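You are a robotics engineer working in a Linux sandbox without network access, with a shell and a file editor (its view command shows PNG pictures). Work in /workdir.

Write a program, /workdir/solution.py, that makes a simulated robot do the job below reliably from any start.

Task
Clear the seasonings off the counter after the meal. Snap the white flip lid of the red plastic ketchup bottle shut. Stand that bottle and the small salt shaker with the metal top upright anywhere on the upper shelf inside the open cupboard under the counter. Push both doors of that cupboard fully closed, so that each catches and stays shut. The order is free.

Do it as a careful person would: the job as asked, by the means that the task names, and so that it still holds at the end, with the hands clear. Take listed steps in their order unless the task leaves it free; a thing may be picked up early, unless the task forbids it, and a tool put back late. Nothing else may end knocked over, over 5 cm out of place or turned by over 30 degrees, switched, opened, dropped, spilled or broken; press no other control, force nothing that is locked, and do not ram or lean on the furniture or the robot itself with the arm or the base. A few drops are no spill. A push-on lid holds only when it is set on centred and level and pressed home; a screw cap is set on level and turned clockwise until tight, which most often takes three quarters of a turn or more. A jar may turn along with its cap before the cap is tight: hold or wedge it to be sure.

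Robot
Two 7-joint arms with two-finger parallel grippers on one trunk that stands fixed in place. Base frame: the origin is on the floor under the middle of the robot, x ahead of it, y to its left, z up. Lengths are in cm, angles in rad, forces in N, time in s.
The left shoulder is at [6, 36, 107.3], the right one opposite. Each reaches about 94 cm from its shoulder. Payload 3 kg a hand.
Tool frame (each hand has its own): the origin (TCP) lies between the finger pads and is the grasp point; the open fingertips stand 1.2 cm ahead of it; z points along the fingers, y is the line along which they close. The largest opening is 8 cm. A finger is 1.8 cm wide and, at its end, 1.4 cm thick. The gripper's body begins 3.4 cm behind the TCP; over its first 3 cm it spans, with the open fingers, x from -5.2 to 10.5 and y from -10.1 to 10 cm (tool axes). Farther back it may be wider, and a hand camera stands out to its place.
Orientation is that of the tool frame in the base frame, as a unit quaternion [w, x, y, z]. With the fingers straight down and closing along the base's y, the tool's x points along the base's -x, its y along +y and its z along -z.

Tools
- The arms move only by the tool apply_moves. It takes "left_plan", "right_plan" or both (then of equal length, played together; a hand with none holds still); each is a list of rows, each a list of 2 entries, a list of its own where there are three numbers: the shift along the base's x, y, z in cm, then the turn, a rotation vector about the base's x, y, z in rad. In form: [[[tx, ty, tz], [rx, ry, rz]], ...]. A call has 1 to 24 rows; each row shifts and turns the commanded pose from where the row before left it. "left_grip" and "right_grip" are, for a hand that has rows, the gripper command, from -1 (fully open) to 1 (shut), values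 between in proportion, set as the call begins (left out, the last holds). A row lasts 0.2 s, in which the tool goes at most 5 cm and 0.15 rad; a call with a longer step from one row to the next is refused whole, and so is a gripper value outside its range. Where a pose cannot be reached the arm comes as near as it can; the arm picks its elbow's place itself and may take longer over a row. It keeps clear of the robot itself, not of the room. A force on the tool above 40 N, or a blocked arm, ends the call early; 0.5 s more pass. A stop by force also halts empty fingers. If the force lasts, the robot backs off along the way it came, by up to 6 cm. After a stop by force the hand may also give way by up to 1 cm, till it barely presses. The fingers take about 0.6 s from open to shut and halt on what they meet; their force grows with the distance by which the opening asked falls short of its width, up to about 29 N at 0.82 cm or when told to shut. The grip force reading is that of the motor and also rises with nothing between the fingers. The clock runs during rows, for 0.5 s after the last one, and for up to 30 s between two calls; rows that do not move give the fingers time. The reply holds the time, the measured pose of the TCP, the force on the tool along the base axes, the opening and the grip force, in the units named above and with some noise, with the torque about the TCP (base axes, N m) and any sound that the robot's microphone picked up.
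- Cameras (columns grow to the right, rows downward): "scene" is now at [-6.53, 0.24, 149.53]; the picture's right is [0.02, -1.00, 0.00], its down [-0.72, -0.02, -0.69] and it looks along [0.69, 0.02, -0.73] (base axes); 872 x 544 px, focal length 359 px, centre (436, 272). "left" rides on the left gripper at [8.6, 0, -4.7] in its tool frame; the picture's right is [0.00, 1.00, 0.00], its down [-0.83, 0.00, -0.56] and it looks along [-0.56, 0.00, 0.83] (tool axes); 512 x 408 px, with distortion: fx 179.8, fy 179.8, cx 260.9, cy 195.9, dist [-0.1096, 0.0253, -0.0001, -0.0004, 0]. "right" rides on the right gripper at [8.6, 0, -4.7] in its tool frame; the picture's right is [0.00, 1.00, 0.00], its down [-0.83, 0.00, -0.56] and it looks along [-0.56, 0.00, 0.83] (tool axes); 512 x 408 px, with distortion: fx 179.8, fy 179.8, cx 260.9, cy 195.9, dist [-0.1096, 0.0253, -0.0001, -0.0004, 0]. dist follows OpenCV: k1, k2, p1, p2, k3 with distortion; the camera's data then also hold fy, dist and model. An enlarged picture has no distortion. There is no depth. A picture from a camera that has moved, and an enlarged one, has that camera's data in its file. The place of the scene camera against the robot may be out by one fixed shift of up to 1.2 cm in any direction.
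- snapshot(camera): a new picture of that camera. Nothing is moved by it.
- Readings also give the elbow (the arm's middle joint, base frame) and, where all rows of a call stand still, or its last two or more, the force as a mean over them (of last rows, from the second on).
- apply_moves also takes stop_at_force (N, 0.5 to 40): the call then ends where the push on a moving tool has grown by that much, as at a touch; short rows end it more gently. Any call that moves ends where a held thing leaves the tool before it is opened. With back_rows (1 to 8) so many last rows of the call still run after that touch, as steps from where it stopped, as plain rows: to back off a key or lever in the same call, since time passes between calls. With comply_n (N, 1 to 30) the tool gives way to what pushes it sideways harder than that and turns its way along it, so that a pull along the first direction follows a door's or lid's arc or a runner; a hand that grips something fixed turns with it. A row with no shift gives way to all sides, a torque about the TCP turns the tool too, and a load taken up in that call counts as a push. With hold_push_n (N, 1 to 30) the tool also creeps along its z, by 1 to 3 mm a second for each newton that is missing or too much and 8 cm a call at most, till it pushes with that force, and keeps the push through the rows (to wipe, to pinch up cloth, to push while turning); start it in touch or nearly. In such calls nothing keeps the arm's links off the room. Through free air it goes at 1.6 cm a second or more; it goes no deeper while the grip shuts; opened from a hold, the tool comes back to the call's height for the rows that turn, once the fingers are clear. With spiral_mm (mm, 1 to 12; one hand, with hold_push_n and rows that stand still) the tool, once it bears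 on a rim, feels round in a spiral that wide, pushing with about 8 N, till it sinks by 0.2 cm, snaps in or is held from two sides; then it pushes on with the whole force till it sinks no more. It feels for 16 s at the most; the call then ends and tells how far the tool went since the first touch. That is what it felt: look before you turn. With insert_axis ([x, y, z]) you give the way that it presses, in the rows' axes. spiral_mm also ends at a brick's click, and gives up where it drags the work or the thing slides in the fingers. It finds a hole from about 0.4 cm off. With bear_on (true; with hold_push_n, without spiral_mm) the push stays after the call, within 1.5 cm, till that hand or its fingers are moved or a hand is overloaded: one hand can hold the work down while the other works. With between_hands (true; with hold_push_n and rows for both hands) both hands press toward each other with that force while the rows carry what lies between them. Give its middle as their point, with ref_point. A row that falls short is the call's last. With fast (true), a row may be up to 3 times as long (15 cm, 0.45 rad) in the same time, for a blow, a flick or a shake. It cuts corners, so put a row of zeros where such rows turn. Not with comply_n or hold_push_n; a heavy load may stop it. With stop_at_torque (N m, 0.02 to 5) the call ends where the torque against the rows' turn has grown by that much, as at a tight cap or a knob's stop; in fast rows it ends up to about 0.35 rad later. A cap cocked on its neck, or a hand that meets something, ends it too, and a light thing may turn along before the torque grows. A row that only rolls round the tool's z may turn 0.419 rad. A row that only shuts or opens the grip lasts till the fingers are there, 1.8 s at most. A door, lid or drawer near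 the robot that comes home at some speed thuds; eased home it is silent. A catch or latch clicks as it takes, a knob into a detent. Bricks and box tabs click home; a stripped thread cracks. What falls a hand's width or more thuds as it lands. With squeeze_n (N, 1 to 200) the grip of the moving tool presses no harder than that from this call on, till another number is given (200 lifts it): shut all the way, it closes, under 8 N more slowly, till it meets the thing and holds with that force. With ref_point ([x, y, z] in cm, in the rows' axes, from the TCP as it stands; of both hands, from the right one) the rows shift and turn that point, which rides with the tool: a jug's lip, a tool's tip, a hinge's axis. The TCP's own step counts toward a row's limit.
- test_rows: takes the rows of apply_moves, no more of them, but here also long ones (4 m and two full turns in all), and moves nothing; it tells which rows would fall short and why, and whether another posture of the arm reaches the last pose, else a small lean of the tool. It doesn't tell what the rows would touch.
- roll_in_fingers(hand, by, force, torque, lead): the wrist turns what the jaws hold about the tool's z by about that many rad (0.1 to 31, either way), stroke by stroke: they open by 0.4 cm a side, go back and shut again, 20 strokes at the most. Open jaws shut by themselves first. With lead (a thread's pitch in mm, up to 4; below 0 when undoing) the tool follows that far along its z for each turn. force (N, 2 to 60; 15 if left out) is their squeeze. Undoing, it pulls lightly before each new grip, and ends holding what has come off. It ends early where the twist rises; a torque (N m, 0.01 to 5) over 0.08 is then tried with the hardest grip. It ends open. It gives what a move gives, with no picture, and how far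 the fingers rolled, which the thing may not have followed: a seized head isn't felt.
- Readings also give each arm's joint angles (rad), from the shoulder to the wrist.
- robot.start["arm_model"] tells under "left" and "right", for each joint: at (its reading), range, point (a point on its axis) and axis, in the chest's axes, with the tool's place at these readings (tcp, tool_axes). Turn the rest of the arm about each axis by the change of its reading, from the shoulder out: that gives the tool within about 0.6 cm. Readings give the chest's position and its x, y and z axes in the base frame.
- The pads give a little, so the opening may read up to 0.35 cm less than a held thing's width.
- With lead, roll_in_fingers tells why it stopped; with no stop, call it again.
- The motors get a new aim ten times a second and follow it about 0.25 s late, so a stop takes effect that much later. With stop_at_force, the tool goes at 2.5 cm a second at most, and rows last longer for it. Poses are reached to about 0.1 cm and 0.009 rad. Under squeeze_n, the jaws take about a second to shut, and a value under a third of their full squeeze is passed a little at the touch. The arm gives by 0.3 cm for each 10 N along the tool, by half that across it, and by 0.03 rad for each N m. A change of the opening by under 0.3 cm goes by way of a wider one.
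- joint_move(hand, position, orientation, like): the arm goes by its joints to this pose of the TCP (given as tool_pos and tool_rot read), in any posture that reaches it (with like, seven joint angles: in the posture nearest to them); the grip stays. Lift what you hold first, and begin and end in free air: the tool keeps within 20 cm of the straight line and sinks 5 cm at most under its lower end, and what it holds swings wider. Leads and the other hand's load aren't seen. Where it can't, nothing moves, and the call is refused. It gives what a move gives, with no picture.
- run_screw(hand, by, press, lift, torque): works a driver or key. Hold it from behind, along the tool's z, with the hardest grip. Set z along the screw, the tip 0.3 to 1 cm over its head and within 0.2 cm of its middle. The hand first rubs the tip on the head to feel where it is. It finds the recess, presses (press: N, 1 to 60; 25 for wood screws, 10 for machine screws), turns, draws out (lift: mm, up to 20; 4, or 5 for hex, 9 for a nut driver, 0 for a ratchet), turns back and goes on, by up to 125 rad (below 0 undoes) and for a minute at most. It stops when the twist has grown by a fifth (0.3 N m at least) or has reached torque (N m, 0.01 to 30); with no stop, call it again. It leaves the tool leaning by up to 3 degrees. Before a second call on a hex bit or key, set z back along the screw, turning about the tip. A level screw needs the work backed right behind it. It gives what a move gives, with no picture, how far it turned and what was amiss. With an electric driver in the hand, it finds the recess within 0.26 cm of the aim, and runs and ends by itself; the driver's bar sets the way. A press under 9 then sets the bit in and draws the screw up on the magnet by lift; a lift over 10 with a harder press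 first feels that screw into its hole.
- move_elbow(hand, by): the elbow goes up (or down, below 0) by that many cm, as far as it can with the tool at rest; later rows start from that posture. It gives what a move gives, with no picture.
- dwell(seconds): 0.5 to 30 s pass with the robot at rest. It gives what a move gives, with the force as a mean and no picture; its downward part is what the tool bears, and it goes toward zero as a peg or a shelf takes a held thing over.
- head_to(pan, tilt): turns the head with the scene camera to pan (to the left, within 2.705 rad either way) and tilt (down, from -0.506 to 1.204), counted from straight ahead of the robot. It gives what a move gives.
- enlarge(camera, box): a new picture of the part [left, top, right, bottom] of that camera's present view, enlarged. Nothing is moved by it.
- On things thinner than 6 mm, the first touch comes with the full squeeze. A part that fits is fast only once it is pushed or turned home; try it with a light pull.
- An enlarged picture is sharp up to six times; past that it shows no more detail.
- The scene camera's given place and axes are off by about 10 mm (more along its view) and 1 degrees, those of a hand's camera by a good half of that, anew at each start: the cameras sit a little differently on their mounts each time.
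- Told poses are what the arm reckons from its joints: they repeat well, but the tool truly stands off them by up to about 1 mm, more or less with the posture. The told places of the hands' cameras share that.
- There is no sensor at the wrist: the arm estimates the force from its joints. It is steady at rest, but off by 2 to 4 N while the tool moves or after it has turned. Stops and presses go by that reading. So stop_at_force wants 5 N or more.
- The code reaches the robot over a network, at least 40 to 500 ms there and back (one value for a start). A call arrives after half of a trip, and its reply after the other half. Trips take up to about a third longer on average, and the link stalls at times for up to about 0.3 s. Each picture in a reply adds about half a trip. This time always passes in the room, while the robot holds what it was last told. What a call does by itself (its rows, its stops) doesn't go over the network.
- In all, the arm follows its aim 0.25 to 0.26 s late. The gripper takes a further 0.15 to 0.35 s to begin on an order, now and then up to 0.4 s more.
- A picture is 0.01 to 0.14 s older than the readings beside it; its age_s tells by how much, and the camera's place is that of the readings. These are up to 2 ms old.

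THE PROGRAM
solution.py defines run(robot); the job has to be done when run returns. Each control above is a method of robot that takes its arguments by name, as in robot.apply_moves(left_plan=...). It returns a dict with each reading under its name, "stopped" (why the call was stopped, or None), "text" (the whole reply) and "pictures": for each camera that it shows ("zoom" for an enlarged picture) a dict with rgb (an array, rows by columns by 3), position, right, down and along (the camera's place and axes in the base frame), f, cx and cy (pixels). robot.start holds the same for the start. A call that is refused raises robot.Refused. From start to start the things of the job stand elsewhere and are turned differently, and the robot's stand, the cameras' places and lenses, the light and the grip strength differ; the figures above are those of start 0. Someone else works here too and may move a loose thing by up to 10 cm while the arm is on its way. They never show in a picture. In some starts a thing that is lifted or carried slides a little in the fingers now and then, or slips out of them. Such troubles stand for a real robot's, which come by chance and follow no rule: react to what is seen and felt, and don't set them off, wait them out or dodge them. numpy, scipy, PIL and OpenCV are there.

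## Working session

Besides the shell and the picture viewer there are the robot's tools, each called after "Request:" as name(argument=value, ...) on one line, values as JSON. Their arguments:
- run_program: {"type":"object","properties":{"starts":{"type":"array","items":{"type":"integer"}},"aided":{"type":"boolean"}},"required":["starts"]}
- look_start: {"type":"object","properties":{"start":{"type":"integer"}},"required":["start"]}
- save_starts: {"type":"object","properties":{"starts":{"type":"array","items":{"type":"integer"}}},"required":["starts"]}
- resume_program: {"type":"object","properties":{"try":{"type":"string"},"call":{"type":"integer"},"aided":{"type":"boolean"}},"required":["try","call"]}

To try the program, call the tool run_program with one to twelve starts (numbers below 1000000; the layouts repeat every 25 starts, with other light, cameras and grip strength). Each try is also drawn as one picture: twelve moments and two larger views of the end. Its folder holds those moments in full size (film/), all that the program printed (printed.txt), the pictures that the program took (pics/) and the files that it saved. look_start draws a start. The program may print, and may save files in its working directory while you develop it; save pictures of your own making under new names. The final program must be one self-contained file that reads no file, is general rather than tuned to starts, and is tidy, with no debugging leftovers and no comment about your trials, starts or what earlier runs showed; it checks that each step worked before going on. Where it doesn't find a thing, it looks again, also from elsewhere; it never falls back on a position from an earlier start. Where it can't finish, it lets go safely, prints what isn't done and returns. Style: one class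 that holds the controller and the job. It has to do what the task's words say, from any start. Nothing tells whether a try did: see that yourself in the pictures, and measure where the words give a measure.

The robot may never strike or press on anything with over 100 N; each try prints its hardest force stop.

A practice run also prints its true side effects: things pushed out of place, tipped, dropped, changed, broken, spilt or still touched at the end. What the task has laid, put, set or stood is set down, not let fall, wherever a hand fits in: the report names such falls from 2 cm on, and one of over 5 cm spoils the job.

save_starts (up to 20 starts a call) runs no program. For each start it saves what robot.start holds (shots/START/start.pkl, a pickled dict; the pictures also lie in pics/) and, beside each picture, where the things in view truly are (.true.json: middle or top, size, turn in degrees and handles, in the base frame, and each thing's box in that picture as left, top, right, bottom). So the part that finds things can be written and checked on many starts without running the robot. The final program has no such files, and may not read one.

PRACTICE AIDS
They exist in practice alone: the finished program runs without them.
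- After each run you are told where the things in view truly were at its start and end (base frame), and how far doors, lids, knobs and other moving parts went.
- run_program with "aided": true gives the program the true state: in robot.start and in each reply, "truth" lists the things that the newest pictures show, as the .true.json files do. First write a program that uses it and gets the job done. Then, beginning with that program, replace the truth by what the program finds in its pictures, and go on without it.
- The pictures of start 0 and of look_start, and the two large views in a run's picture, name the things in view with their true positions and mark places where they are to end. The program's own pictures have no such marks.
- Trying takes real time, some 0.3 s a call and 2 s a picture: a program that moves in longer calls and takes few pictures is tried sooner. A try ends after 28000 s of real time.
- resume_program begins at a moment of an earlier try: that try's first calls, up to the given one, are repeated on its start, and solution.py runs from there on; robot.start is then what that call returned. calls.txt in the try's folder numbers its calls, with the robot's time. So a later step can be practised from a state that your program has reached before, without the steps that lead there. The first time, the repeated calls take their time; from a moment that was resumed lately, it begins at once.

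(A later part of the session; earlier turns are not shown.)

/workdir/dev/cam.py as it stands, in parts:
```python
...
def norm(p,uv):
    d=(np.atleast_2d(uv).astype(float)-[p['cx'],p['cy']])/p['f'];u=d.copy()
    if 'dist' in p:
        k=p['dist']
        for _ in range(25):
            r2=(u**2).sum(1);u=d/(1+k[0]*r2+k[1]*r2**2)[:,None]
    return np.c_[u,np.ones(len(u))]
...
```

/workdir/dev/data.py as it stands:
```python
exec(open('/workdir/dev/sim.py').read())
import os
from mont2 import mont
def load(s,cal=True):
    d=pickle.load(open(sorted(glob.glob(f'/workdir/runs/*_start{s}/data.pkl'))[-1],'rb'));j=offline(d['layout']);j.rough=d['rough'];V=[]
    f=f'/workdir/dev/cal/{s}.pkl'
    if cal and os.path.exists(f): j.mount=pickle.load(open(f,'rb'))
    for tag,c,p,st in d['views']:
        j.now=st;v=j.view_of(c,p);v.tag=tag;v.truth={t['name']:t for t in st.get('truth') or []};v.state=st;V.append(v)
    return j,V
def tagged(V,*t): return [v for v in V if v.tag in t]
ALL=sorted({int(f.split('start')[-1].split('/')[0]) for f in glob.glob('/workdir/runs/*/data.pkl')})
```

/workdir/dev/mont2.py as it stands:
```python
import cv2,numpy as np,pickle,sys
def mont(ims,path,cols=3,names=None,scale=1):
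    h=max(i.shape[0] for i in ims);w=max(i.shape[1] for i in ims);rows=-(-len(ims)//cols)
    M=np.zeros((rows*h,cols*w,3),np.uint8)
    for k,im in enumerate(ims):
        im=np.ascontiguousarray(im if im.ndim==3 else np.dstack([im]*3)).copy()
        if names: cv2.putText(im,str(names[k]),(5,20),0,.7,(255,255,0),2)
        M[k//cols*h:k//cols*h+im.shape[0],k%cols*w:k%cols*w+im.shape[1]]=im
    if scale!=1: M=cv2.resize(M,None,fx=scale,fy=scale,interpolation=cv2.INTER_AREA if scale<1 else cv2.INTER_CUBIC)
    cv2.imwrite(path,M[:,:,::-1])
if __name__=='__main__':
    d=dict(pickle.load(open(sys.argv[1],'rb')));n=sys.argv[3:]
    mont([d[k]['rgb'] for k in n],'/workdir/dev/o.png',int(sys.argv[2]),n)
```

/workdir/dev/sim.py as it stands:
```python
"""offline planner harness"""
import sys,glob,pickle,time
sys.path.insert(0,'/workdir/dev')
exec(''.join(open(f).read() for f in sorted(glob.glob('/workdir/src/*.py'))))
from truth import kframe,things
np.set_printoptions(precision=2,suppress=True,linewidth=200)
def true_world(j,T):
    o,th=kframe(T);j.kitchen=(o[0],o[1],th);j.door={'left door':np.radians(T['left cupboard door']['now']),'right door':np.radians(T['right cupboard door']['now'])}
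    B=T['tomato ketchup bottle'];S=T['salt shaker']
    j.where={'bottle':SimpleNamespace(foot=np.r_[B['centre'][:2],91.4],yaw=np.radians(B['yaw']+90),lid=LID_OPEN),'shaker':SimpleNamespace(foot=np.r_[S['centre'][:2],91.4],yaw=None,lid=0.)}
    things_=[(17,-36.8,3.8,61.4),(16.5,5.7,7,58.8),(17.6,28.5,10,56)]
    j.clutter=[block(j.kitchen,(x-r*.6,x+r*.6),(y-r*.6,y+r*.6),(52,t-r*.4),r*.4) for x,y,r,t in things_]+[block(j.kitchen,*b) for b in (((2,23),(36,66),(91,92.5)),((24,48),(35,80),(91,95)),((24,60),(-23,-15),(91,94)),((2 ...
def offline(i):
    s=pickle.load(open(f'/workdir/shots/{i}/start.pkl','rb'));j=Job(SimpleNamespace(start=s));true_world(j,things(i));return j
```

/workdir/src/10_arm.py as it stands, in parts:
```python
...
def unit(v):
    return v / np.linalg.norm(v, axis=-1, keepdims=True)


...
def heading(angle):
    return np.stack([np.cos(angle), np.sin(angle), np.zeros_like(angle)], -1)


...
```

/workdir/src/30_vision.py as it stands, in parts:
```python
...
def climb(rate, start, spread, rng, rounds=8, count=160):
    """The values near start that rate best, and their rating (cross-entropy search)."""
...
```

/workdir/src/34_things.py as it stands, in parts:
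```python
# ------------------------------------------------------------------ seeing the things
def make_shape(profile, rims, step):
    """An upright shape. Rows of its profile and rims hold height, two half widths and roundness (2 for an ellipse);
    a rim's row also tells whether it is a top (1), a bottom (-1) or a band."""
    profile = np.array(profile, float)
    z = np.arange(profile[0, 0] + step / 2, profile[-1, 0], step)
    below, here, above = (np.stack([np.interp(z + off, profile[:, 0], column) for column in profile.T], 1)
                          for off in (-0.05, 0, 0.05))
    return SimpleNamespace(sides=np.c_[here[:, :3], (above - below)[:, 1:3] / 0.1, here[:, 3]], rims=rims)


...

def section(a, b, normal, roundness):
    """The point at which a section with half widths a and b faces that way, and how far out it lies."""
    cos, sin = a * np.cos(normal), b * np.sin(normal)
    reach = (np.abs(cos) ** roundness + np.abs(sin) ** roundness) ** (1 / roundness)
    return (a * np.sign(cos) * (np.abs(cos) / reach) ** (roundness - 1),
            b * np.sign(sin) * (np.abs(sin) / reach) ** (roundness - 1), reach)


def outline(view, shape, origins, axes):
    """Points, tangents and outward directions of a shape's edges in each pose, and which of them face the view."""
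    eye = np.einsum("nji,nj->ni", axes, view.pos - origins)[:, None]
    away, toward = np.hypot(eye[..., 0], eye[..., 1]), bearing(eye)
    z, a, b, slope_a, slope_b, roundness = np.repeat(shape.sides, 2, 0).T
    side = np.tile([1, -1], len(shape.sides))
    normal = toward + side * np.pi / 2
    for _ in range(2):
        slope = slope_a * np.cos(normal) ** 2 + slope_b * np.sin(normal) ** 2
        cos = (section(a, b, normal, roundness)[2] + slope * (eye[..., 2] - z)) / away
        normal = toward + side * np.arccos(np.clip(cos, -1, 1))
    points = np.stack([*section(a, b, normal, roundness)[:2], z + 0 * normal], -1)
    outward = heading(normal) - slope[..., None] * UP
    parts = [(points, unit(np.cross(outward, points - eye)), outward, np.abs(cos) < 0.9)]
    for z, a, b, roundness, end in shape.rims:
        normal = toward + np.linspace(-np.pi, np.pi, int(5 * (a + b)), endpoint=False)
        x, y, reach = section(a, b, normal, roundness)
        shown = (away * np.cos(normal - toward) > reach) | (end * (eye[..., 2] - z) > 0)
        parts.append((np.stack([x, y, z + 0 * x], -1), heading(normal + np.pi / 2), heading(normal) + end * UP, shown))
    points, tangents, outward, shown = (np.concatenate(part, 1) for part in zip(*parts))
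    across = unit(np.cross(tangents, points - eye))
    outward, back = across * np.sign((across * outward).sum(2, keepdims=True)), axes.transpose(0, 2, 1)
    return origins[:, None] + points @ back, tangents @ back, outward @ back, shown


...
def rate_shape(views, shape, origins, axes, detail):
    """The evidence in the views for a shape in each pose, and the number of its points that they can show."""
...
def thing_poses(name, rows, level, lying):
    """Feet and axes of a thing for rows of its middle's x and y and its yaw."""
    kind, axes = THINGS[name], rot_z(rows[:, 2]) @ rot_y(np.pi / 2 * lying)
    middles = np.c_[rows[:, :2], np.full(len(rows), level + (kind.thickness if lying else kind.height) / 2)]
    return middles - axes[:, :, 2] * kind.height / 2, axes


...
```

View /workdir/dev/o.png

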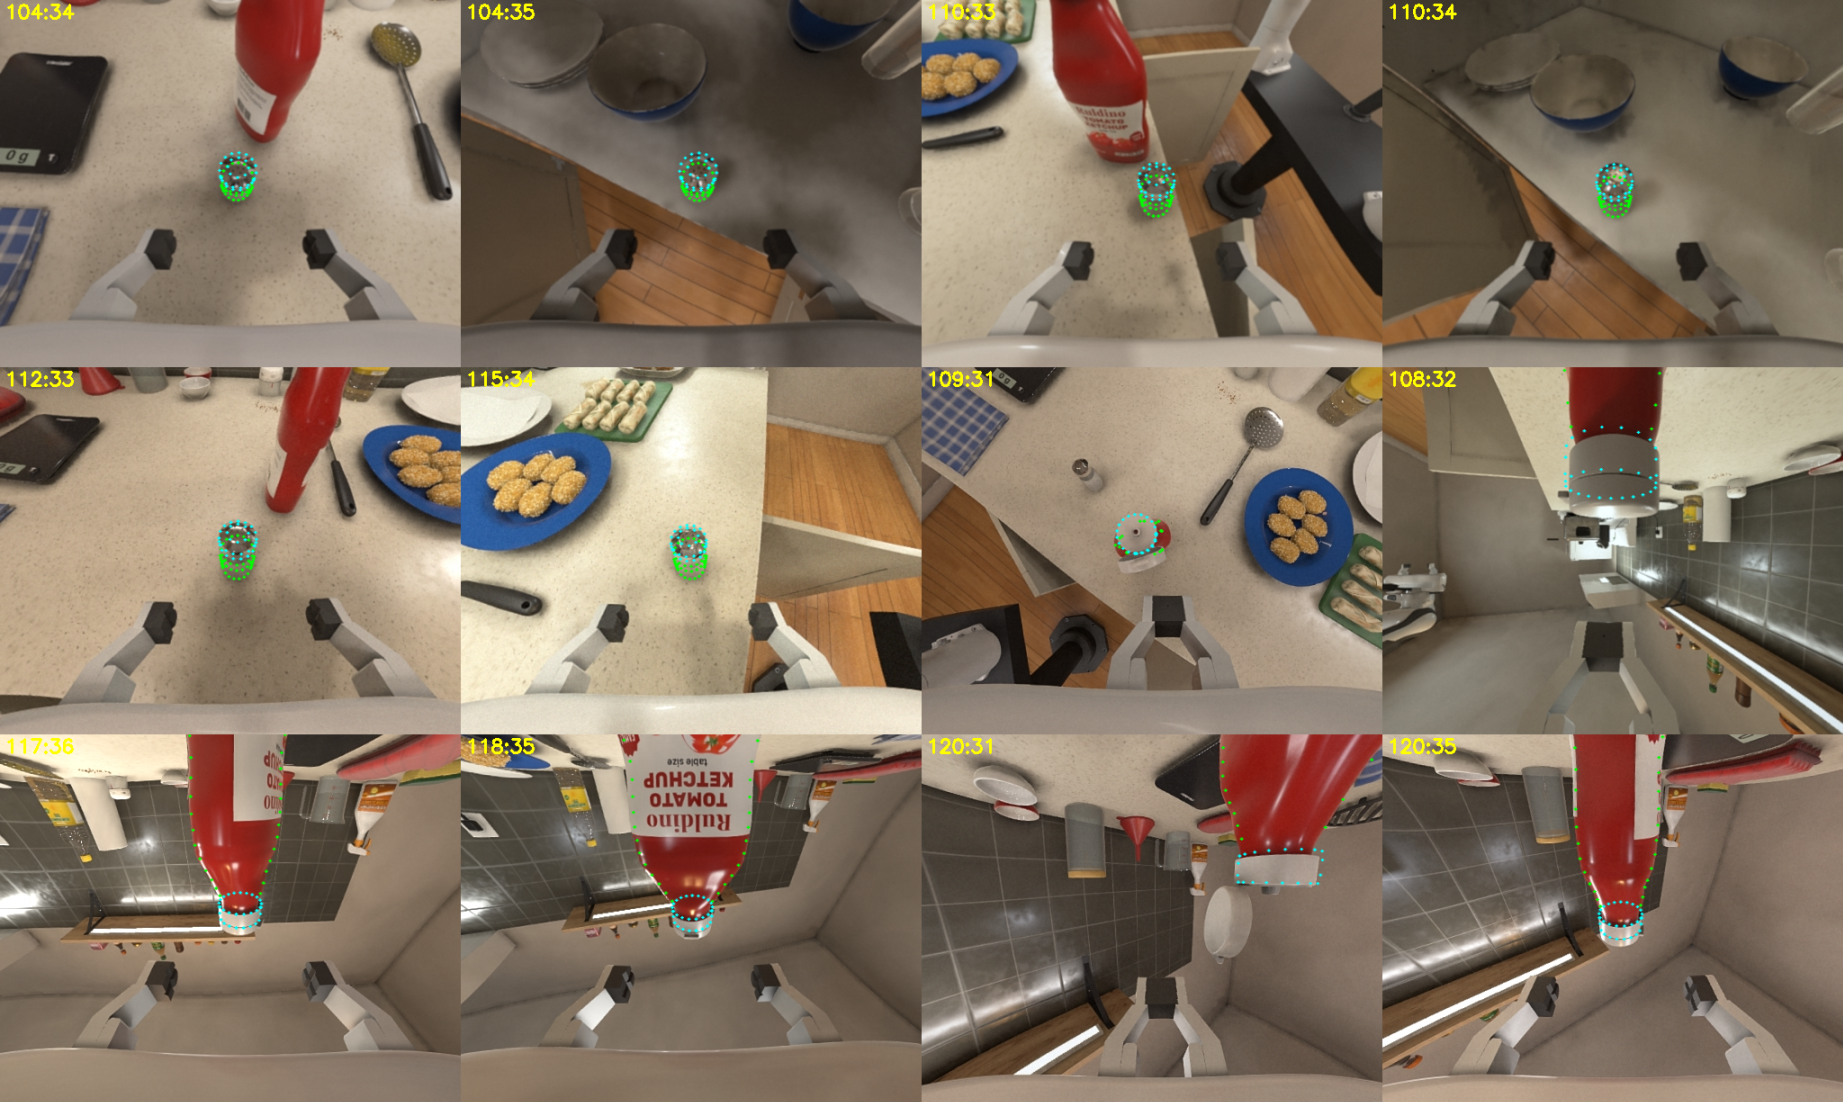

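```bash
cd /workdir; python - <<'EOF'
p='src/34_things.py';s=open(p).read()
a=s.index("def make_shape");b=s.index("def section")
s=s[:a]+'''def make_shape(profile, rims, step, cores=()):
    """An upright shape. Rows of its profile and rims hold height, two half widths and roundness (2 for an ellipse);
    a rim's row also tells whether it is a top (1), a bottom (-1) or a band. Its cores (height and three half
    axes) are ellipsoids inside the thing, which hide what lies behind them."""
    profile = np.array(profile, float)
    z = np.arange(profile[0, 0] + step / 2, profile[-1, 0], step)
    below, here, above = (np.stack([np.interp(z + off, profile[:, 0], column) for column in profile.T], 1)
                          for off in (-0.05, 0, 0.05))
    return SimpleNamespace(sides=np.c_[here[:, :3], (above - below)[:, 1:3] / 0.1, here[:, 3]], rims=rims, cores=cores)


def make_cylinder(radius, low, high, rims, cores=()):
    return make_shape([(z, radius, radius, 2) for z in (low, high)],
                      [(z, r, r, 2, end) for z, r, end in rims], min(0.7, (high - low) / 2), cores)


BOTTLE_BODY = make_shape([(0.3, 2.35, 3.85, 1.55), (1, 2.43, 3.95, 1.55), (4.7, 2.43, 3.97, 1.55),
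                          (7.3, 2.15, 3.55, 1.55), (10.3, 2.45, 3.97, 1.55), (12.6, 2.45, 3.97, 1.55),
                          (14, 2.22, 3.5, 1.6), (15, 1.98, 2.98, 1.7), (16, 1.9, 2.47, 1.8), (17.4, 1.7, 1.75, 2)],
                         [(0.2, 2.27, 3.78, 1.55, -1), (11.8, 2.45, 3.97, 1.55, 0)], 0.9,
                         [(19.2, 2.1, 2.1, 1.3), (11.8, 2.3, 3.75, 4)])
BOTTLE_CAP = make_cylinder(1.95, 18.05, 19.5, [(18.05, 1.95, -1), (19.5, 1.95, 1)], [(14.5, 1.9, 2.9, 3.5)])
BOTTLE_LID = make_cylinder(1.93, -0.1, 0.85, [(-0.1, 1.93, -1), (0.85, 1.93, 1)])
SHAKER_BODY = make_cylinder(1.8, 0.2, 5.2, [(0.1, 1.78, -1), (3.25, 1.6, 0), (5.2, 1.6, 1)], [(7.5, 1.7, 1.7, 1.3)])
SHAKER_CAP = make_cylinder(1.6, 6.8, 8.1, [(6.8, 1.58, -1), (7.95, 1.58, 1), (8.65, 0.85, 1)])
SHAPES = {"bottle": (BOTTLE_BODY, BOTTLE_CAP), "shaker": (SHAKER_BODY, SHAKER_CAP)}


'''.replace(", (11.8, 2.45, 3.97, 1.55, 0)","")+s[b:]
s=s.replace('''    across = unit(np.cross(tangents, points - eye))
''','''    for height, *size in shape.cores:
        start, sight = (points - height * UP) / size, unit((eye - points) / size)
        ahead = -(start * sight).sum(2)
        shown &= (ahead < 0) | ((start ** 2).sum(2) - ahead ** 2 > 1)
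    across = unit(np.cross(tangents, points - eye))
''')
open(p,'w').write(s)
EOF
cat > dev/s4.py <<'EOF'
exec(open('/workdir/dev/data.py').read())
NAMES={'bottle':'tomato ketchup bottle','shaker':'salt shaker'}
def local(name,v,row,L,sp=.25):
    def rate(rows):
        poses=thing_poses(name,rows,L,False);return sum(np.array(rate_shape([v],sh,*poses,.1)) for sh in SHAPES[name])
    r,e=climb(lambda t:rate(t)[0]-8*((t-row)**2*[1,1,10]).sum(1),row,sp*np.array([1,1,.3*(name=='bottle')]),np.random.default_rng(0),4,60);e,c=rate(r[None]);return r,e[0],e[0]/max(c[0],30)
for s in map(int,sys.argv[1:]) if sys.argv[1:] else ALL:
    j,V=load(s)
    for name in THINGS:
      out=[]
      for n,v in enumerate(V):
        if v.tag=='confirm '+name and NAMES[name] in v.truth:
            T=v.truth[NAMES[name]];c=np.array(T['centre']);L=COUNTER if c[2]>80 else SHELF;row=np.r_[c[:2],np.radians(T['yaw']+90)]
            r,e,f=local(name,v,row+np.r_[j.rng.normal(0,.15,2),0],L)
            F=[local(name,v,row+heading(a)*d,L)[1:] for d in (2,3.5,6,9) for a in j.rng.uniform(0,6.3,6)];F=np.array(F)
            out.append('%d%s %.2f e%.0f f%.2f/%.2f %.2f'%(n,'c' if L==COUNTER else 's',np.linalg.norm((r-row)[:2]),e,f,F[:6,1].max(),F[6:,1].max()))
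      print(s,name[0],' | '.join(out),flush=True)
EOF
export OMP_NUM_THREADS=1 OPENBLAS_NUM_THREADS=1;  (python dev/s4.py 104 108 109 110 111 112 113 > /tmp/a &  python dev/s4.py  114 115 116 117 118 119 120 > /tmp/b; wait; cat /tmp/a /tmp/b | sort -k2,2 -s)
```

```text
104 b 31c 0.35 e23 f0.32/0.22 0.06 | 32c 0.23 e18 f0.31/0.19 0.05 | 36c 0.19 e19 f0.40/0.33 0.10 | 37s 0.08 e19 f0.40/0.11 0.06
108 b 31c 0.43 e14 f0.33/0.11 0.13 | 32c 0.31 e12 f0.30/0.07 0.06 | 35c 0.18 e18 f0.41/0.14 0.07 | 36s 0.27 e17 f0.37/0.09 0.11
109 b 31c 0.13 e11 f0.31/0.07 0.03 | 32c 0.12 e15 f0.33/0.21 -0.01 | 35c 0.32 e19 f0.39/0.19 0.11 | 36s 0.24 e20 f0.39/0.09 0.07
110 b 31c 0.10 e29 f0.36/0.16 0.06 | 32c 0.09 e18 f0.28/0.09 0.02 | 35c 0.11 e11 f0.27/0.13 0.08 | 36s 0.18 e15 f0.29/0.04 0.07
111 b 31c 0.14 e31 f0.37/0.08 0.01 | 32c 0.10 e18 f0.28/0.11 0.03 | 36c 0.11 e22 f0.27/0.13 0.08 | 37s 0.03 e24 f0.30/0.11 0.02
112 b 31c 0.50 e17 f0.26/0.10 0.09 | 32c 0.22 e17 f0.35/0.00 0.10 | 35c 0.02 e20 f0.42/0.13 0.07 | 36s 0.13 e20 f0.41/0.11 0.13
113 b 31c 0.12 e31 f0.38/0.04 0.07 | 32c 0.13 e19 f0.32/0.13 0.02 | 35c 0.09 e19 f0.40/0.14 0.05 | 36s 0.02 e20 f0.42/0.07 0.10
114 b 31c 0.14 e11 f0.16/0.03 0.01 | 32c 0.07 e10 f0.33/0.08 -0.01 | 36c 0.31 e20 f0.41/0.17 0.12 | 37s 0.12 e20 f0.41/0.30 0.11
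115 b 31c 0.11 e31 f0.41/0.10 0.02 | 32c 0.20 e19 f0.34/0.10 0.06 | 36c 0.17 e25 f0.31/0.09 0.05 | 37s 0.26 e25 f0.30/0.12 0.08
116 b 31c 0.11 e14 f0.27/0.04 0.03 | 32c 0.10 e16 f0.40/0.21 0.04
117 b 31c 0.02 e14 f0.21/0.10 0.09 | 32c 0.07 e10 f0.35/-0.00 0.13 | 36c 0.22 e20 f0.40/0.29 0.14 | 37s 0.21 e20 f0.40/0.15 0.08
118 b 31c 0.14 e24 f0.37/0.13 0.13 | 32c 0.08 e21 f0.36/0.20 0.13 | 35c 0.16 e14 f0.27/0.15 0.09 | 36s 0.18 e18 f0.35/0.03 0.03
119 b 31c 0.20 e31 f0.38/0.07 0.04 | 32c 0.10 e19 f0.32/0.13 0.22 | 33c 0.15 e20 f0.42/0.29 0.10 | 34s 0.12 e19 f0.41/0.07 0.07
120 b 31c 0.54 e12 f0.36/0.16 0.12 | 32c 0.41 e12 f0.30/0.04 0.05 | 35c 0.06 e19 f0.39/0.30 0.17 | 36s 0.05 e20 f0.42/0.15 0.26
104 s 34c 0.25 e10 f0.16/0.02 0.05 | 35s 0.14 e6 f0.09/0.03 0.05
108 s 33c 0.11 e14 f0.20/0.01 0.00 | 34s 0.17 e6 f0.09/0.03 0.08
109 s 33c 0.20 e10 f0.15/0.00 -0.00 | 34s 0.06 e10 f0.15/0.03 0.06
110 s 33c 0.04 e8 f0.13/0.01 0.01 | 34s 0.34 e11 f0.17/0.03 0.07
111 s 34c 0.10 e9 f0.15/-0.02 -0.03 | 35s 0.13 e7 f0.11/0.05 0.05
112 s 33c 0.08 e8 f0.12/-0.00 0.00 | 34s 0.03 e8 f0.12/0.03 0.10
113 s 33c 0.15 e11 f0.23/0.01 0.01 | 34s 0.09 e15 f0.29/0.02 0.02
114 s 34c 0.05 e6 f0.09/0.00 -0.04 | 35s 0.29 e11 f0.16/-0.02 0.05
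115 s 34c 0.08 e10 f0.14/-0.02 0.05 | 35s 0.32 e8 f0.12/0.03 0.08
116 s 33c 0.26 e9 f0.13/-0.01 0.03
117 s 34c 0.06 e14 f0.21/-0.02 -0.03 | 35s 0.26 e12 f0.17/0.00 0.09
118 s 33c 0.21 e15 f0.22/0.02 -0.03 | 34s 0.29 e11 f0.16/0.02 0.09
119 s 35c 0.18 e13 f0.19/0.02 0.01 | 36c 0.04 e11 f0.16/-0.01 0.05 | 38c 0.03 e9 f0.13/0.00 0.15 | 39s 0.08 e5 f0.08/-0.03 0.07
120 s 33c 0.28 e11 f0.16/0.02 -0.01 | 34s 0.05 e10 f0.15/0.06 0.06
```

```bash
cd /workdir && wc -l src/*.py dev/*.py && cat src/00_head.py src/10_arm.py
```

```text
    10 src/00_head.py
   385 src/10_arm.py
   114 src/20_kitchen.py
   274 src/30_vision.py
   141 src/34_things.py
   491 src/40_job.py
    40 dev/aided.py
    10 dev/c1.py
    13 dev/c2.py
    94 dev/cam.py
    27 dev/col.py
    66 dev/collect.py
    30 dev/collect2.py
    12 dev/data.py
    62 dev/exp.py
    47 dev/kin.py
    11 dev/kin0.py
     7 dev/mont.py
    13 dev/mont2.py
    18 dev/p1.py
    19 dev/p2.py
    15 dev/p3.py
    17 dev/refuse.py
     7 dev/s1.py
    31 dev/s2.py
    11 dev/s3.py
    17 dev/s4.py
     8 dev/s5.py
    10 dev/shapes.py
     9 dev/show.py
    14 dev/sim.py
    22 dev/t1.py
    29 dev/t2.py
    38 dev/t3.py
    26 dev/t4.py
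    19 dev/t5.py
    41 dev/t6.py
     9 dev/tab.py
    20 dev/truth.py
     8 dev/v1.py
  2235 total
import itertools
import math
from types import SimpleNamespace

import cv2
import numpy as np
from scipy import ndimage
from scipy.optimize import least_squares
from scipy.spatial.transform import Rotation

# ------------------------------------------------------------------ the robot
HANDS = ("left", "right")
OTHER = {"left": "right", "right": "left"}
SHOULDER = {"left": np.array([6.0, 36.0, 107.3]), "right": np.array([6.0, -36.0, 107.3])}
MIRROR = {"left": np.array([-1.0, 1, -1, 1, -1, 1, -1]), "right": np.ones(7)}
LOW = np.array([-2.862, -1.727, -2.862, 0.105, -2.862, -0.575, -3.647])
HIGH = np.array([2.862, 1.727, 2.862, 3.036, 2.862, 3.124, 2.076])
LINKS = np.array([[0, 0, 0], [0, 0, 0], [0, 0, 31.6], [8.25, 0, 0], [-8.25, 0, 38.4], [0, 0, 0],
                  [-8.8, 0, 10.7], [0, 0, 10.0]])
STRAIGHT = math.atan2(8.25, 31.6) + math.atan2(8.25, 38.4)      # elbow angle of the stretched arm
LIMIT_GAP, ELBOW_GAP = 0.08, 0.16                               # kept from the stops and from STRAIGHT
CAMERA_AT = np.array([8.6, 0.0, -4.7])
CAMERA_AXES = np.array([[0, 1, 0], [-0.828, 0, -0.5607], [-0.5607, 0, 0.828]]).T
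PADS = np.array([[-5.08, 4.84, 10.16], [5.08, 4.84, 10.16]])           # the open fingers' pads in the camera's axes
UP = np.array([0.0, 0.0, 1.0])
SWING = np.array([75, 75, 45, 55, 25, 28, 11.0])                # cm that the hand may go per rad of each joint
FAR = 8.0                                                       # distances beyond this are all the same
ROOMY, TIGHT = 4.0, 1.0                                         # clearance that is ample, and the least allowed

# Balls that cover the right arm (the left is its mirror image): link, x, y, z, radius.
ARM_BALLS = np.array([
    (0, 0, -3, 0, 6.6), (0, 0, -7.5, 0, 5.8), (0, 0, -1, -9, 6.2), (0, 0, 0, -16, 6.5), (0, 0, 0, -26, 9),
    (1, 0, 3, 0, 6.6), (1, 0, 7.5, 0, 5.8), (1, 0, 3, 7, 6.2), (1, 0, 0.5, 13, 6), (1, 0, 0, 19, 6),
    (2, 1, 0.5, -8, 6), (2, 4.5, 2.5, -3.5, 6), (2, 8.25, 3, 0, 5.9), (2, 8.25, 6, 0, 5.4),
    (3, 0, -3, 0, 5.9), (3, 0, -6, 0, 5.4), (3, -4.5, -2.5, 4.5, 6), (3, -8.25, 0, 10, 6),
    (4, 0, 0, -23.5, 5.9), (4, 0, 2, -19, 5.2), (4, 0, 5.5, -15, 4.2), (4, 0, 7.7, -10.5, 3.8),
    (4, 0, 8.3, -5.5, 4.2), (4, 0, 8, 0, 5.1), (4, 0, 3.5, 0, 5.1),
    (5, 0, -0.5, 0, 5.1), (5, -4.4, 0, -1, 5), (5, -8.8, 0, -3.8, 4.9), (5, -8.8, 0, 1.5, 4.8),
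    (6, 0, 0, -3.9, 5)])
TRUNK_END, FOREARM, WRIST = 10, 18, 23                          # where these parts begin in ARM_BALLS
# Balls that cover the gripper's body and camera, in the tool frame: x, y, z, radius.
HAND_BALLS = np.array([(0, y, z, 2.2) for y in (-8.1, -4.9, -1.6, 1.6, 4.9, 8.1) for z in (-5.4, -8.6)]
                      + [(-4, 0, -5.4, 1.9), (-4, 0, -7.3, 1.9), (9.1, 0, -6.5, 2), (5.5, 0, -7.9, 1.3),
                         (0, 7.2, -12.3, 2.5), (0, -7.2, -12.3, 2.5)])


def finger_balls(gap):
    return np.array([(0, side * (gap / 2 + y), z, r) for side in (-1, 1)
                     for y, z, r in ((0.7, 0.25, 1.0), (1.4, -2.0, 1.25))])


def finger_outline(gap):
    """Balls that cover all that the hand's camera sees of the fingers."""
    return np.array([(0, side * (gap / 2 + y), z, r) for side in (-1, 1)
                     for y, z, r in ((0.6, 0.4, 1.45), (0.9, -0.7, 1.5), (1.5, -1.8, 1.55), (1.3, -2.9, 1.7))])


def turn(angle, i, j):
    """Rotation matrices that turn axis i toward axis j."""
    angle = np.asarray(angle, float)
    m = np.zeros(angle.shape + (3, 3))
    m[..., 3 - i - j, 3 - i - j] = 1
    m[..., i, i] = m[..., j, j] = np.cos(angle)
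    m[..., j, i] = np.sin(angle)
    m[..., i, j] = -m[..., j, i]
    return m


def rot_y(angle):
    return turn(angle, 2, 0)


def rot_z(angle):
    return turn(angle, 0, 1)


def unit(v):
    return v / np.linalg.norm(v, axis=-1, keepdims=True)


def wrap(angle):
    return (angle + np.pi) % (2 * np.pi) - np.pi


def heading(angle):
    return np.stack([np.cos(angle), np.sin(angle), np.zeros_like(angle)], -1)


def bearing(v):
    return np.arctan2(v[..., 1], v[..., 0])


def grid(*axes):
    """All combinations of the given values, one flat array for each."""
    return [a.ravel() for a in np.meshgrid(*axes, indexing="ij")]


def tool_axes(azimuth, pitch, roll):
    """Fingers toward azimuth and down by pitch; roll 0 has the camera below, pi above."""
    return rot_z(azimuth) @ rot_y(np.pi / 2 + pitch) @ rot_z(roll)


def link_frames(hand, q):
    """Origins and axes of the seven links and the tool, for rows of joint angles."""
    q = np.atleast_2d(q) * MIRROR[hand]
    origin, axes = np.tile(SHOULDER[hand], (len(q), 1)), np.tile(np.eye(3), (len(q), 1, 1))
    origins, frames = [], []
    for j, link in enumerate(LINKS):
        origin = origin + axes @ link
        if j < 7:
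            axes = axes @ (rot_y(q[:, j]) if j % 2 else rot_z(q[:, j]))
        origins.append(origin)
        frames.append(axes)
    return np.stack(origins, 1), np.stack(frames, 1)


def tool_poses(hand, q):
    origins, frames = link_frames(hand, q)
    return origins[:, 7], frames[:, 7]


def within_limits(q):
    inside = np.all((q >= LOW + LIMIT_GAP) & (q <= HIGH - LIMIT_GAP), -1)
    return inside & (q[..., 3] >= STRAIGHT + ELBOW_GAP)


def postures(hand, pos, axes, samples=32):
    """Joint angles that reach the tool poses, and the index of the pose that each one reaches."""
    pose = np.repeat(np.arange(len(pos)), samples)
    q7 = np.tile(np.linspace(LOW[6] + 0.15, HIGH[6] - 0.15, samples), len(pos)) * MIRROR[hand][6]
    link6 = axes[pose] @ rot_z(-q7)
    back = SHOULDER[hand] - (pos[pose] - 20.7 * link6[:, :, 2] + 8.8 * link6[:, :, 0])
    upper, lower = np.linalg.norm(LINKS[2] + LINKS[3]), np.linalg.norm(LINKS[4])
    bend = ((back ** 2).sum(1) - upper ** 2 - lower ** 2) / (2 * upper * lower)
    near = np.abs(bend) < 1
    pose, q7, link6, back = pose[near], q7[near], link6[near], back[near]
    q4 = np.arccos(bend[near]) + STRAIGHT
    in4 = -LINKS[4] - rot_y(-q4) @ (LINKS[2] + LINKS[3])
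    in6 = np.einsum("nji,nj->ni", link6, back)
    sine = -in6[:, 1] / in4[:, 0]
    first = np.arcsin(np.clip(sine, -1, 1))
    middle, found, reached = (LOW + HIGH) / 2, [], []
    for q5 in (first, np.pi - first):
        q6 = np.arctan2(in4[:, 0] * np.cos(q5), in4[:, 2]) - np.arctan2(in6[:, 0], in6[:, 2])
        link3 = link6 @ rot_y(-q6) @ rot_z(-q5) @ rot_y(-q4)
        for s in (1, -1):
            q1 = np.arctan2(s * link3[:, 1, 2], s * link3[:, 0, 2])
            q2 = s * np.arccos(np.clip(link3[:, 2, 2], -1, 1))
            q3 = np.arctan2(s * link3[:, 2, 1], -s * link3[:, 2, 0])
            q = wrap(np.stack([q1, q2, q3, q4, q5, q6, q7], 1) * MIRROR[hand] - middle) + middle
            good = (np.abs(sine) < 1) & within_limits(q) & (np.abs(q[:, 2]) < 2.2)
            found.append(q[good])
            reached.append(pose[good])
    return np.vstack(found), np.concatenate(reached)


def jacobian(hand, origins, frames):
    axis = np.stack([frames[:, j, :, 1 if j % 2 else 2] for j in range(7)], 1) * MIRROR[hand][:, None]
    return np.concatenate([np.cross(axis, origins[:, 7:] - origins[:, :7]), axis], 2).transpose(0, 2, 1)


def converge(hand, q, pos, axes):
    """The joint angles nearest to the rows of q that reach the poses, and which of them do."""
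    weight = np.array([1, 1, 1, 30, 30, 30.0])
    for _ in range(6):
        origins, frames = link_frames(hand, q)
        twist = Rotation.from_matrix(axes @ frames[:, 7].transpose(0, 2, 1)).as_rotvec()
        error = np.hstack([pos - origins[:, 7], twist]) * weight
        if np.abs(error).max() < 0.01:
            break
        jac = jacobian(hand, origins, frames) * weight[:, None]
        step = jac.transpose(0, 2, 1) @ np.linalg.solve(jac @ jac.transpose(0, 2, 1) + 0.05 * np.eye(6),
                                                        error[..., None])
        q = q + np.clip(step[..., 0], -0.25, 0.25)
    return q, (np.abs(error).max(1) < 0.1) & within_limits(q)


def upright(hand, q, up):
    """The posture near q in which the tool-frame direction up points upward."""
    for _ in range(8):
        origins, frames = link_frames(hand, q)
        now = frames[0, 7] @ up
        if now[2] > 0.9999:
            break
        jac = np.cross(jacobian(hand, origins, frames)[0, 3:].T, now).T
        q = q + np.clip(jac.T @ np.linalg.solve(jac @ jac.T + 1e-3 * np.eye(3), UP - now), -0.4, 0.4)
    return q


def arm_balls(hand, q, tool_balls):
    """Centres (postures by balls by 3) and radii of the balls of the arm and of those on its tool."""
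    origins, frames = link_frames(hand, q)
    link = ARM_BALLS[:, 0].astype(int)
    local = ARM_BALLS[:, 1:4] * [1, MIRROR[hand][0], 1]
    arm = origins[:, link] + np.einsum("nbij,bj->nbi", frames[:, link], local)
    tool = origins[:, 7:] + tool_balls[:, :3] @ frames[:, 7].transpose(0, 2, 1)
    return np.concatenate([arm, tool], 1).astype(np.float32), np.r_[ARM_BALLS[:, 4], tool_balls[:, 3]]


def block(frame, xs, ys, zs, pad=0.0):
    """An obstacle (centre, half sizes, yaw, padding) from its spans in a frame (x, y, yaw)."""
    centre = rot_z(frame[2]) @ [np.mean(xs), np.mean(ys), np.mean(zs)] + [frame[0], frame[1], 0]
    return [*centre, np.ptp(xs) / 2, np.ptp(ys) / 2, np.ptp(zs) / 2, frame[2], pad]


OWN_BLOCKS = [block((0, 0, 0), *spans) for spans in (
    ((-20, 16.9), (-49, 49), (70, 74)), ((-8, 8), (-8, 8), (0, 70)),
    ((-18, -12), (-3, 3), (74, 145)), ((-22, -3), (-9, 9), (142, 162)))]
ARM_BASE = {hand: block((*SHOULDER[hand][:2], 0), (-2, 0), (0, 0), (74, 112), 13.5) for hand in HANDS}


def distance_to(blocks, centres, radii):
    """The least distance, FAR at most, between the blocks and each row of balls."""
    least = np.full(len(centres), FAR, np.float32)
    if not len(centres) or not len(blocks):
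        return least
    blocks, radii = np.asarray(blocks, np.float32), np.asarray(radii, np.float32)

    def gaps(b, points):
        x, y = points[..., 0] - b[..., 0], points[..., 1] - b[..., 1]
        cos, sin = np.cos(b[..., 6]), np.sin(b[..., 6])
        u, v = np.abs(cos * x + sin * y) - b[..., 3], np.abs(cos * y - sin * x) - b[..., 4]
        w = np.abs(points[..., 2] - b[..., 2]) - b[..., 5]
        outside = np.sqrt(np.maximum(u, 0) ** 2 + np.maximum(v, 0) ** 2 + np.maximum(w, 0) ** 2)
        return outside + np.minimum(np.maximum(np.maximum(u, v), w), 0) - b[..., 7]

    for start in range(0, len(centres), 256):
        part = centres[start:start + 256]
        middle = (part.max(0) + part.min(0)) / 2
        spread = np.linalg.norm(part - middle, axis=2).max(0) + radii
        near, ball = np.nonzero(gaps(blocks[:, None], middle) - spread < FAR)
        if len(near):
            least[start:start + 256] = np.minimum((gaps(blocks[near], part[:, ball]) - radii[ball]).min(1), FAR)
    return least


def self_distance(centres, radii):
    """The least distance of the wrist and tool from the same arm's lower links and forearm."""
    def between(a, b):
        apart = np.linalg.norm(centres[:, a, None] - centres[:, None, b], axis=3)
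        return (apart - radii[a, None] - radii[None, b]).min((1, 2))

    tool = slice(len(ARM_BALLS), None)
    return np.minimum(between(slice(WRIST, None), slice(0, TRUNK_END)), between(tool, slice(FOREARM, WRIST)) + 2)


def clearance(hand, q, blocks, tool_balls):
    """How far the arm stays from the blocks, from itself and from the other arm's base in each posture."""
    q, blocks = np.atleast_2d(q), [*blocks, ARM_BASE[OTHER[hand]]]
    result = np.zeros(len(q))
    for start in range(0, len(q), 1024):
        centres, radii = arm_balls(hand, q[start:start + 1024], tool_balls)
        result[start:start + 1024] = np.minimum(distance_to(blocks, centres[:, 5:], radii[5:]),
                                                self_distance(centres, radii))
    return result


def tool_clearance(pos, axes, blocks, tool_balls):
    """How far the balls on the tool stay from the blocks in each pose."""
    centres = pos[:, None] + tool_balls[:, :3] @ axes.transpose(0, 2, 1)
    return distance_to(blocks, centres.astype(np.float32), tool_balls[:, 3])


def find_route(hand, start, goal, blocks, tool_balls, rng, up=None, margin=3.5, effort=700):
    """Postures from start to goal between which the joints may run straight (RRT-Connect), or None.

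    With up, that tool-frame direction is kept pointing upward."""
    ends = np.array([start, goal])
    at_ends = clearance(hand, ends, blocks, tool_balls) - 0.2

    def passable(a, b):
        q = np.linspace(a, b, int(np.abs(b - a) @ SWING / 2.5) + 2)
        away = np.linalg.norm(q[:, None] - ends, axis=2)
        needed = np.minimum(margin, (at_ends + 6 * np.maximum(away - 0.15, 0)).min(1))
        if up is not None:
            lean = np.arccos(np.clip(tool_poses(hand, q)[1][:, 2] @ up, -1, 1))
            if lean.max() > 0.12 + lean[[0, -1]].max():
                return False
        return bool(np.all(clearance(hand, q, blocks, tool_balls) >= needed))

    def grow(tree, target):
        nodes, parents = tree
        i = int(np.argmin(((np.array(nodes) - target) ** 2).sum(1)))
        for _ in range(12):
            left = np.linalg.norm(target - nodes[i])
            q = target if left < 0.4 else nodes[i] + (target - nodes[i]) * 0.4 / left
            if up is not None and left >= 0.4:
                q = upright(hand, q, up)
            if np.linalg.norm(target - q) > left - 0.05 and q is not target:
                break
            if not (q is target or within_limits(q)) or not passable(nodes[i], q):
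                break
            nodes.append(q)
            parents.append(i)
            i = len(nodes) - 1
            if q is target:
                return i, True
        return i, False

    def trace(tree, i):
        return [] if i < 0 else trace(tree, tree[1][i]) + [tree[0][i]]

    if passable(start, goal):
        return [start, goal]
    trees = ([start], [-1]), ([goal], [-1])
    for n in range(effort):
        mine, other = trees[n % 2], trees[1 - n % 2]
        centre = mine[0][rng.integers(len(mine[0]))] if n % 4 < 2 else start + rng.random() * (goal - start)
        target = np.clip(centre + rng.normal(0, 0.25 + 0.6 * rng.random(), 7), LOW + 0.15, HIGH - 0.15)
        i, _ = grow(mine, target if up is None else np.clip(upright(hand, target, up), LOW + 0.15, HIGH - 0.15))
        j, met = grow(other, mine[0][i])
        if met:
            route = trace(mine, i) + trace(other, j)[-2::-1]
            route = route[::-1] if n % 2 else route
            break
    else:
        return None
    for _ in range(40):                                         # cut corners
        i, j = np.sort(rng.integers(len(route) - 1, size=2))
        a, b = (route[k] + rng.random() * (route[k + 1] - route[k]) for k in (i, j))
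        if i < j and passable(a, b):
            route = route[:i + 1] + [a, b] + route[j + 1:]
    kept = [0]
    while kept[-1] < len(route) - 1:
        i = kept[-1]
        kept.append(next(j for j in range(len(route) - 1, i, -1) if j == i + 1 or passable(route[i], route[j])))
    return [route[i] for i in kept]


def strain(q):
    """How near the postures are to a joint's stop or to the stretched arm, from 0 (far) to 1."""
    spare = np.minimum(np.minimum(q - LOW, HIGH - q).min(-1) / 0.4, (q[..., 3] - STRAIGHT) / 0.5)
    return 1 - np.minimum(spare, 1)


def strokes(hand, plan, least, keep=400, start=None):
    """Ways to lead the tool through the poses of a plan's candidates, best first; with start, from that posture.

    The plan holds pos and axes (candidates by steps), the blocks and the tool's balls for each step (scenes),
    the step that is hardest to reach (key) and a bonus for each candidate."""
    pos, scenes, key = plan.pos, plan.scenes, plan.key
    axes = np.broadcast_to(plan.axes, pos.shape + (3,))
    index = np.flatnonzero((np.linalg.norm(pos - SHOULDER[hand], axis=2).max(1) < 94.5) & (plan.bonus > -FAR))
    room = np.full(len(pos), ROOMY)
    for step, scene in enumerate(scenes):
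        room[index] = np.minimum(room[index], tool_clearance(pos[index, step], axes[index, step], *scene))
        index = index[room[index] > least]
    if start is None:
        q, reached = postures(hand, pos[index, key], axes[index, key], 20)
        index = index[reached]
    else:
        q = np.tile(start, (len(index), 1))
    room = np.minimum(room[index], clearance(hand, q, *scenes[key]))
    order = np.argsort(-(room - strain(q) + plan.bonus[index]))
    order = order[room[order] > least]
    seen, rank = {}, np.zeros(len(order))
    for n, i in enumerate(index[order]):
        rank[n] = seen[i] = seen.get(i, -1) + 1
    order = order[np.argsort(np.arange(len(order)) * (1 + rank), kind="stable")[:keep]]
    index, room, way = index[order], room[order], np.repeat(q[order, None], len(scenes), 1)
    for step in [*range(key + 1, len(scenes)), *range(key - 1, -1, -1)]:
        if len(index):
            before = way[:, step + (1 if step < key else -1)]
            q, good = converge(hand, before, pos[index, step], axes[index, step])
            way[:, step], room = q, np.minimum(room, clearance(hand, q, *scenes[step]))
            good &= (np.abs(q - before).max(1) < 0.7) & (room > least)
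            index, room, way = index[good], room[good], way[good]
    merit = room - strain(way).max(1) + plan.bonus[index]
    order = np.argsort(-merit)
    index = index[order]
    return SimpleNamespace(index=index, pos=pos[index], axes=axes[index], q=way[order], room=room[order],
                           merit=merit[order])


def search(hand, make_plan, low, high, rng, count=2500):
    """The best strokes among the plans made from random choices between low and high, refined round the best."""
    choices, kept = rng.uniform(low, high, (count, len(low))), []
    for least, spread in ((-2.0, 0.07), (-0.5, 0.03), (TIGHT, 0.0)):
        ways = strokes(hand, make_plan(*choices.T), least)
        ways.choice = choices[ways.index]
        kept.append(picked(ways, ways.room > TIGHT))
        if not len(ways.q) or np.sum(kept[-1].merit > ROOMY - 0.7) > 40:
            break
        choices = ways.choice[rng.integers(min(len(ways.q), 50), size=count // 4)]
        choices = np.clip(choices + spread * np.subtract(high, low) * rng.normal(size=choices.shape), low, high)
    return joined(kept)


def joined(parts):
    ways = SimpleNamespace(**{key: np.concatenate([getattr(part, key) for part in parts]) for key in vars(parts[0])})
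    return picked(ways, np.argsort(-ways.merit))


def picked(ways, which):
    return SimpleNamespace(**{key: values[which] for key, values in vars(ways).items()})
```

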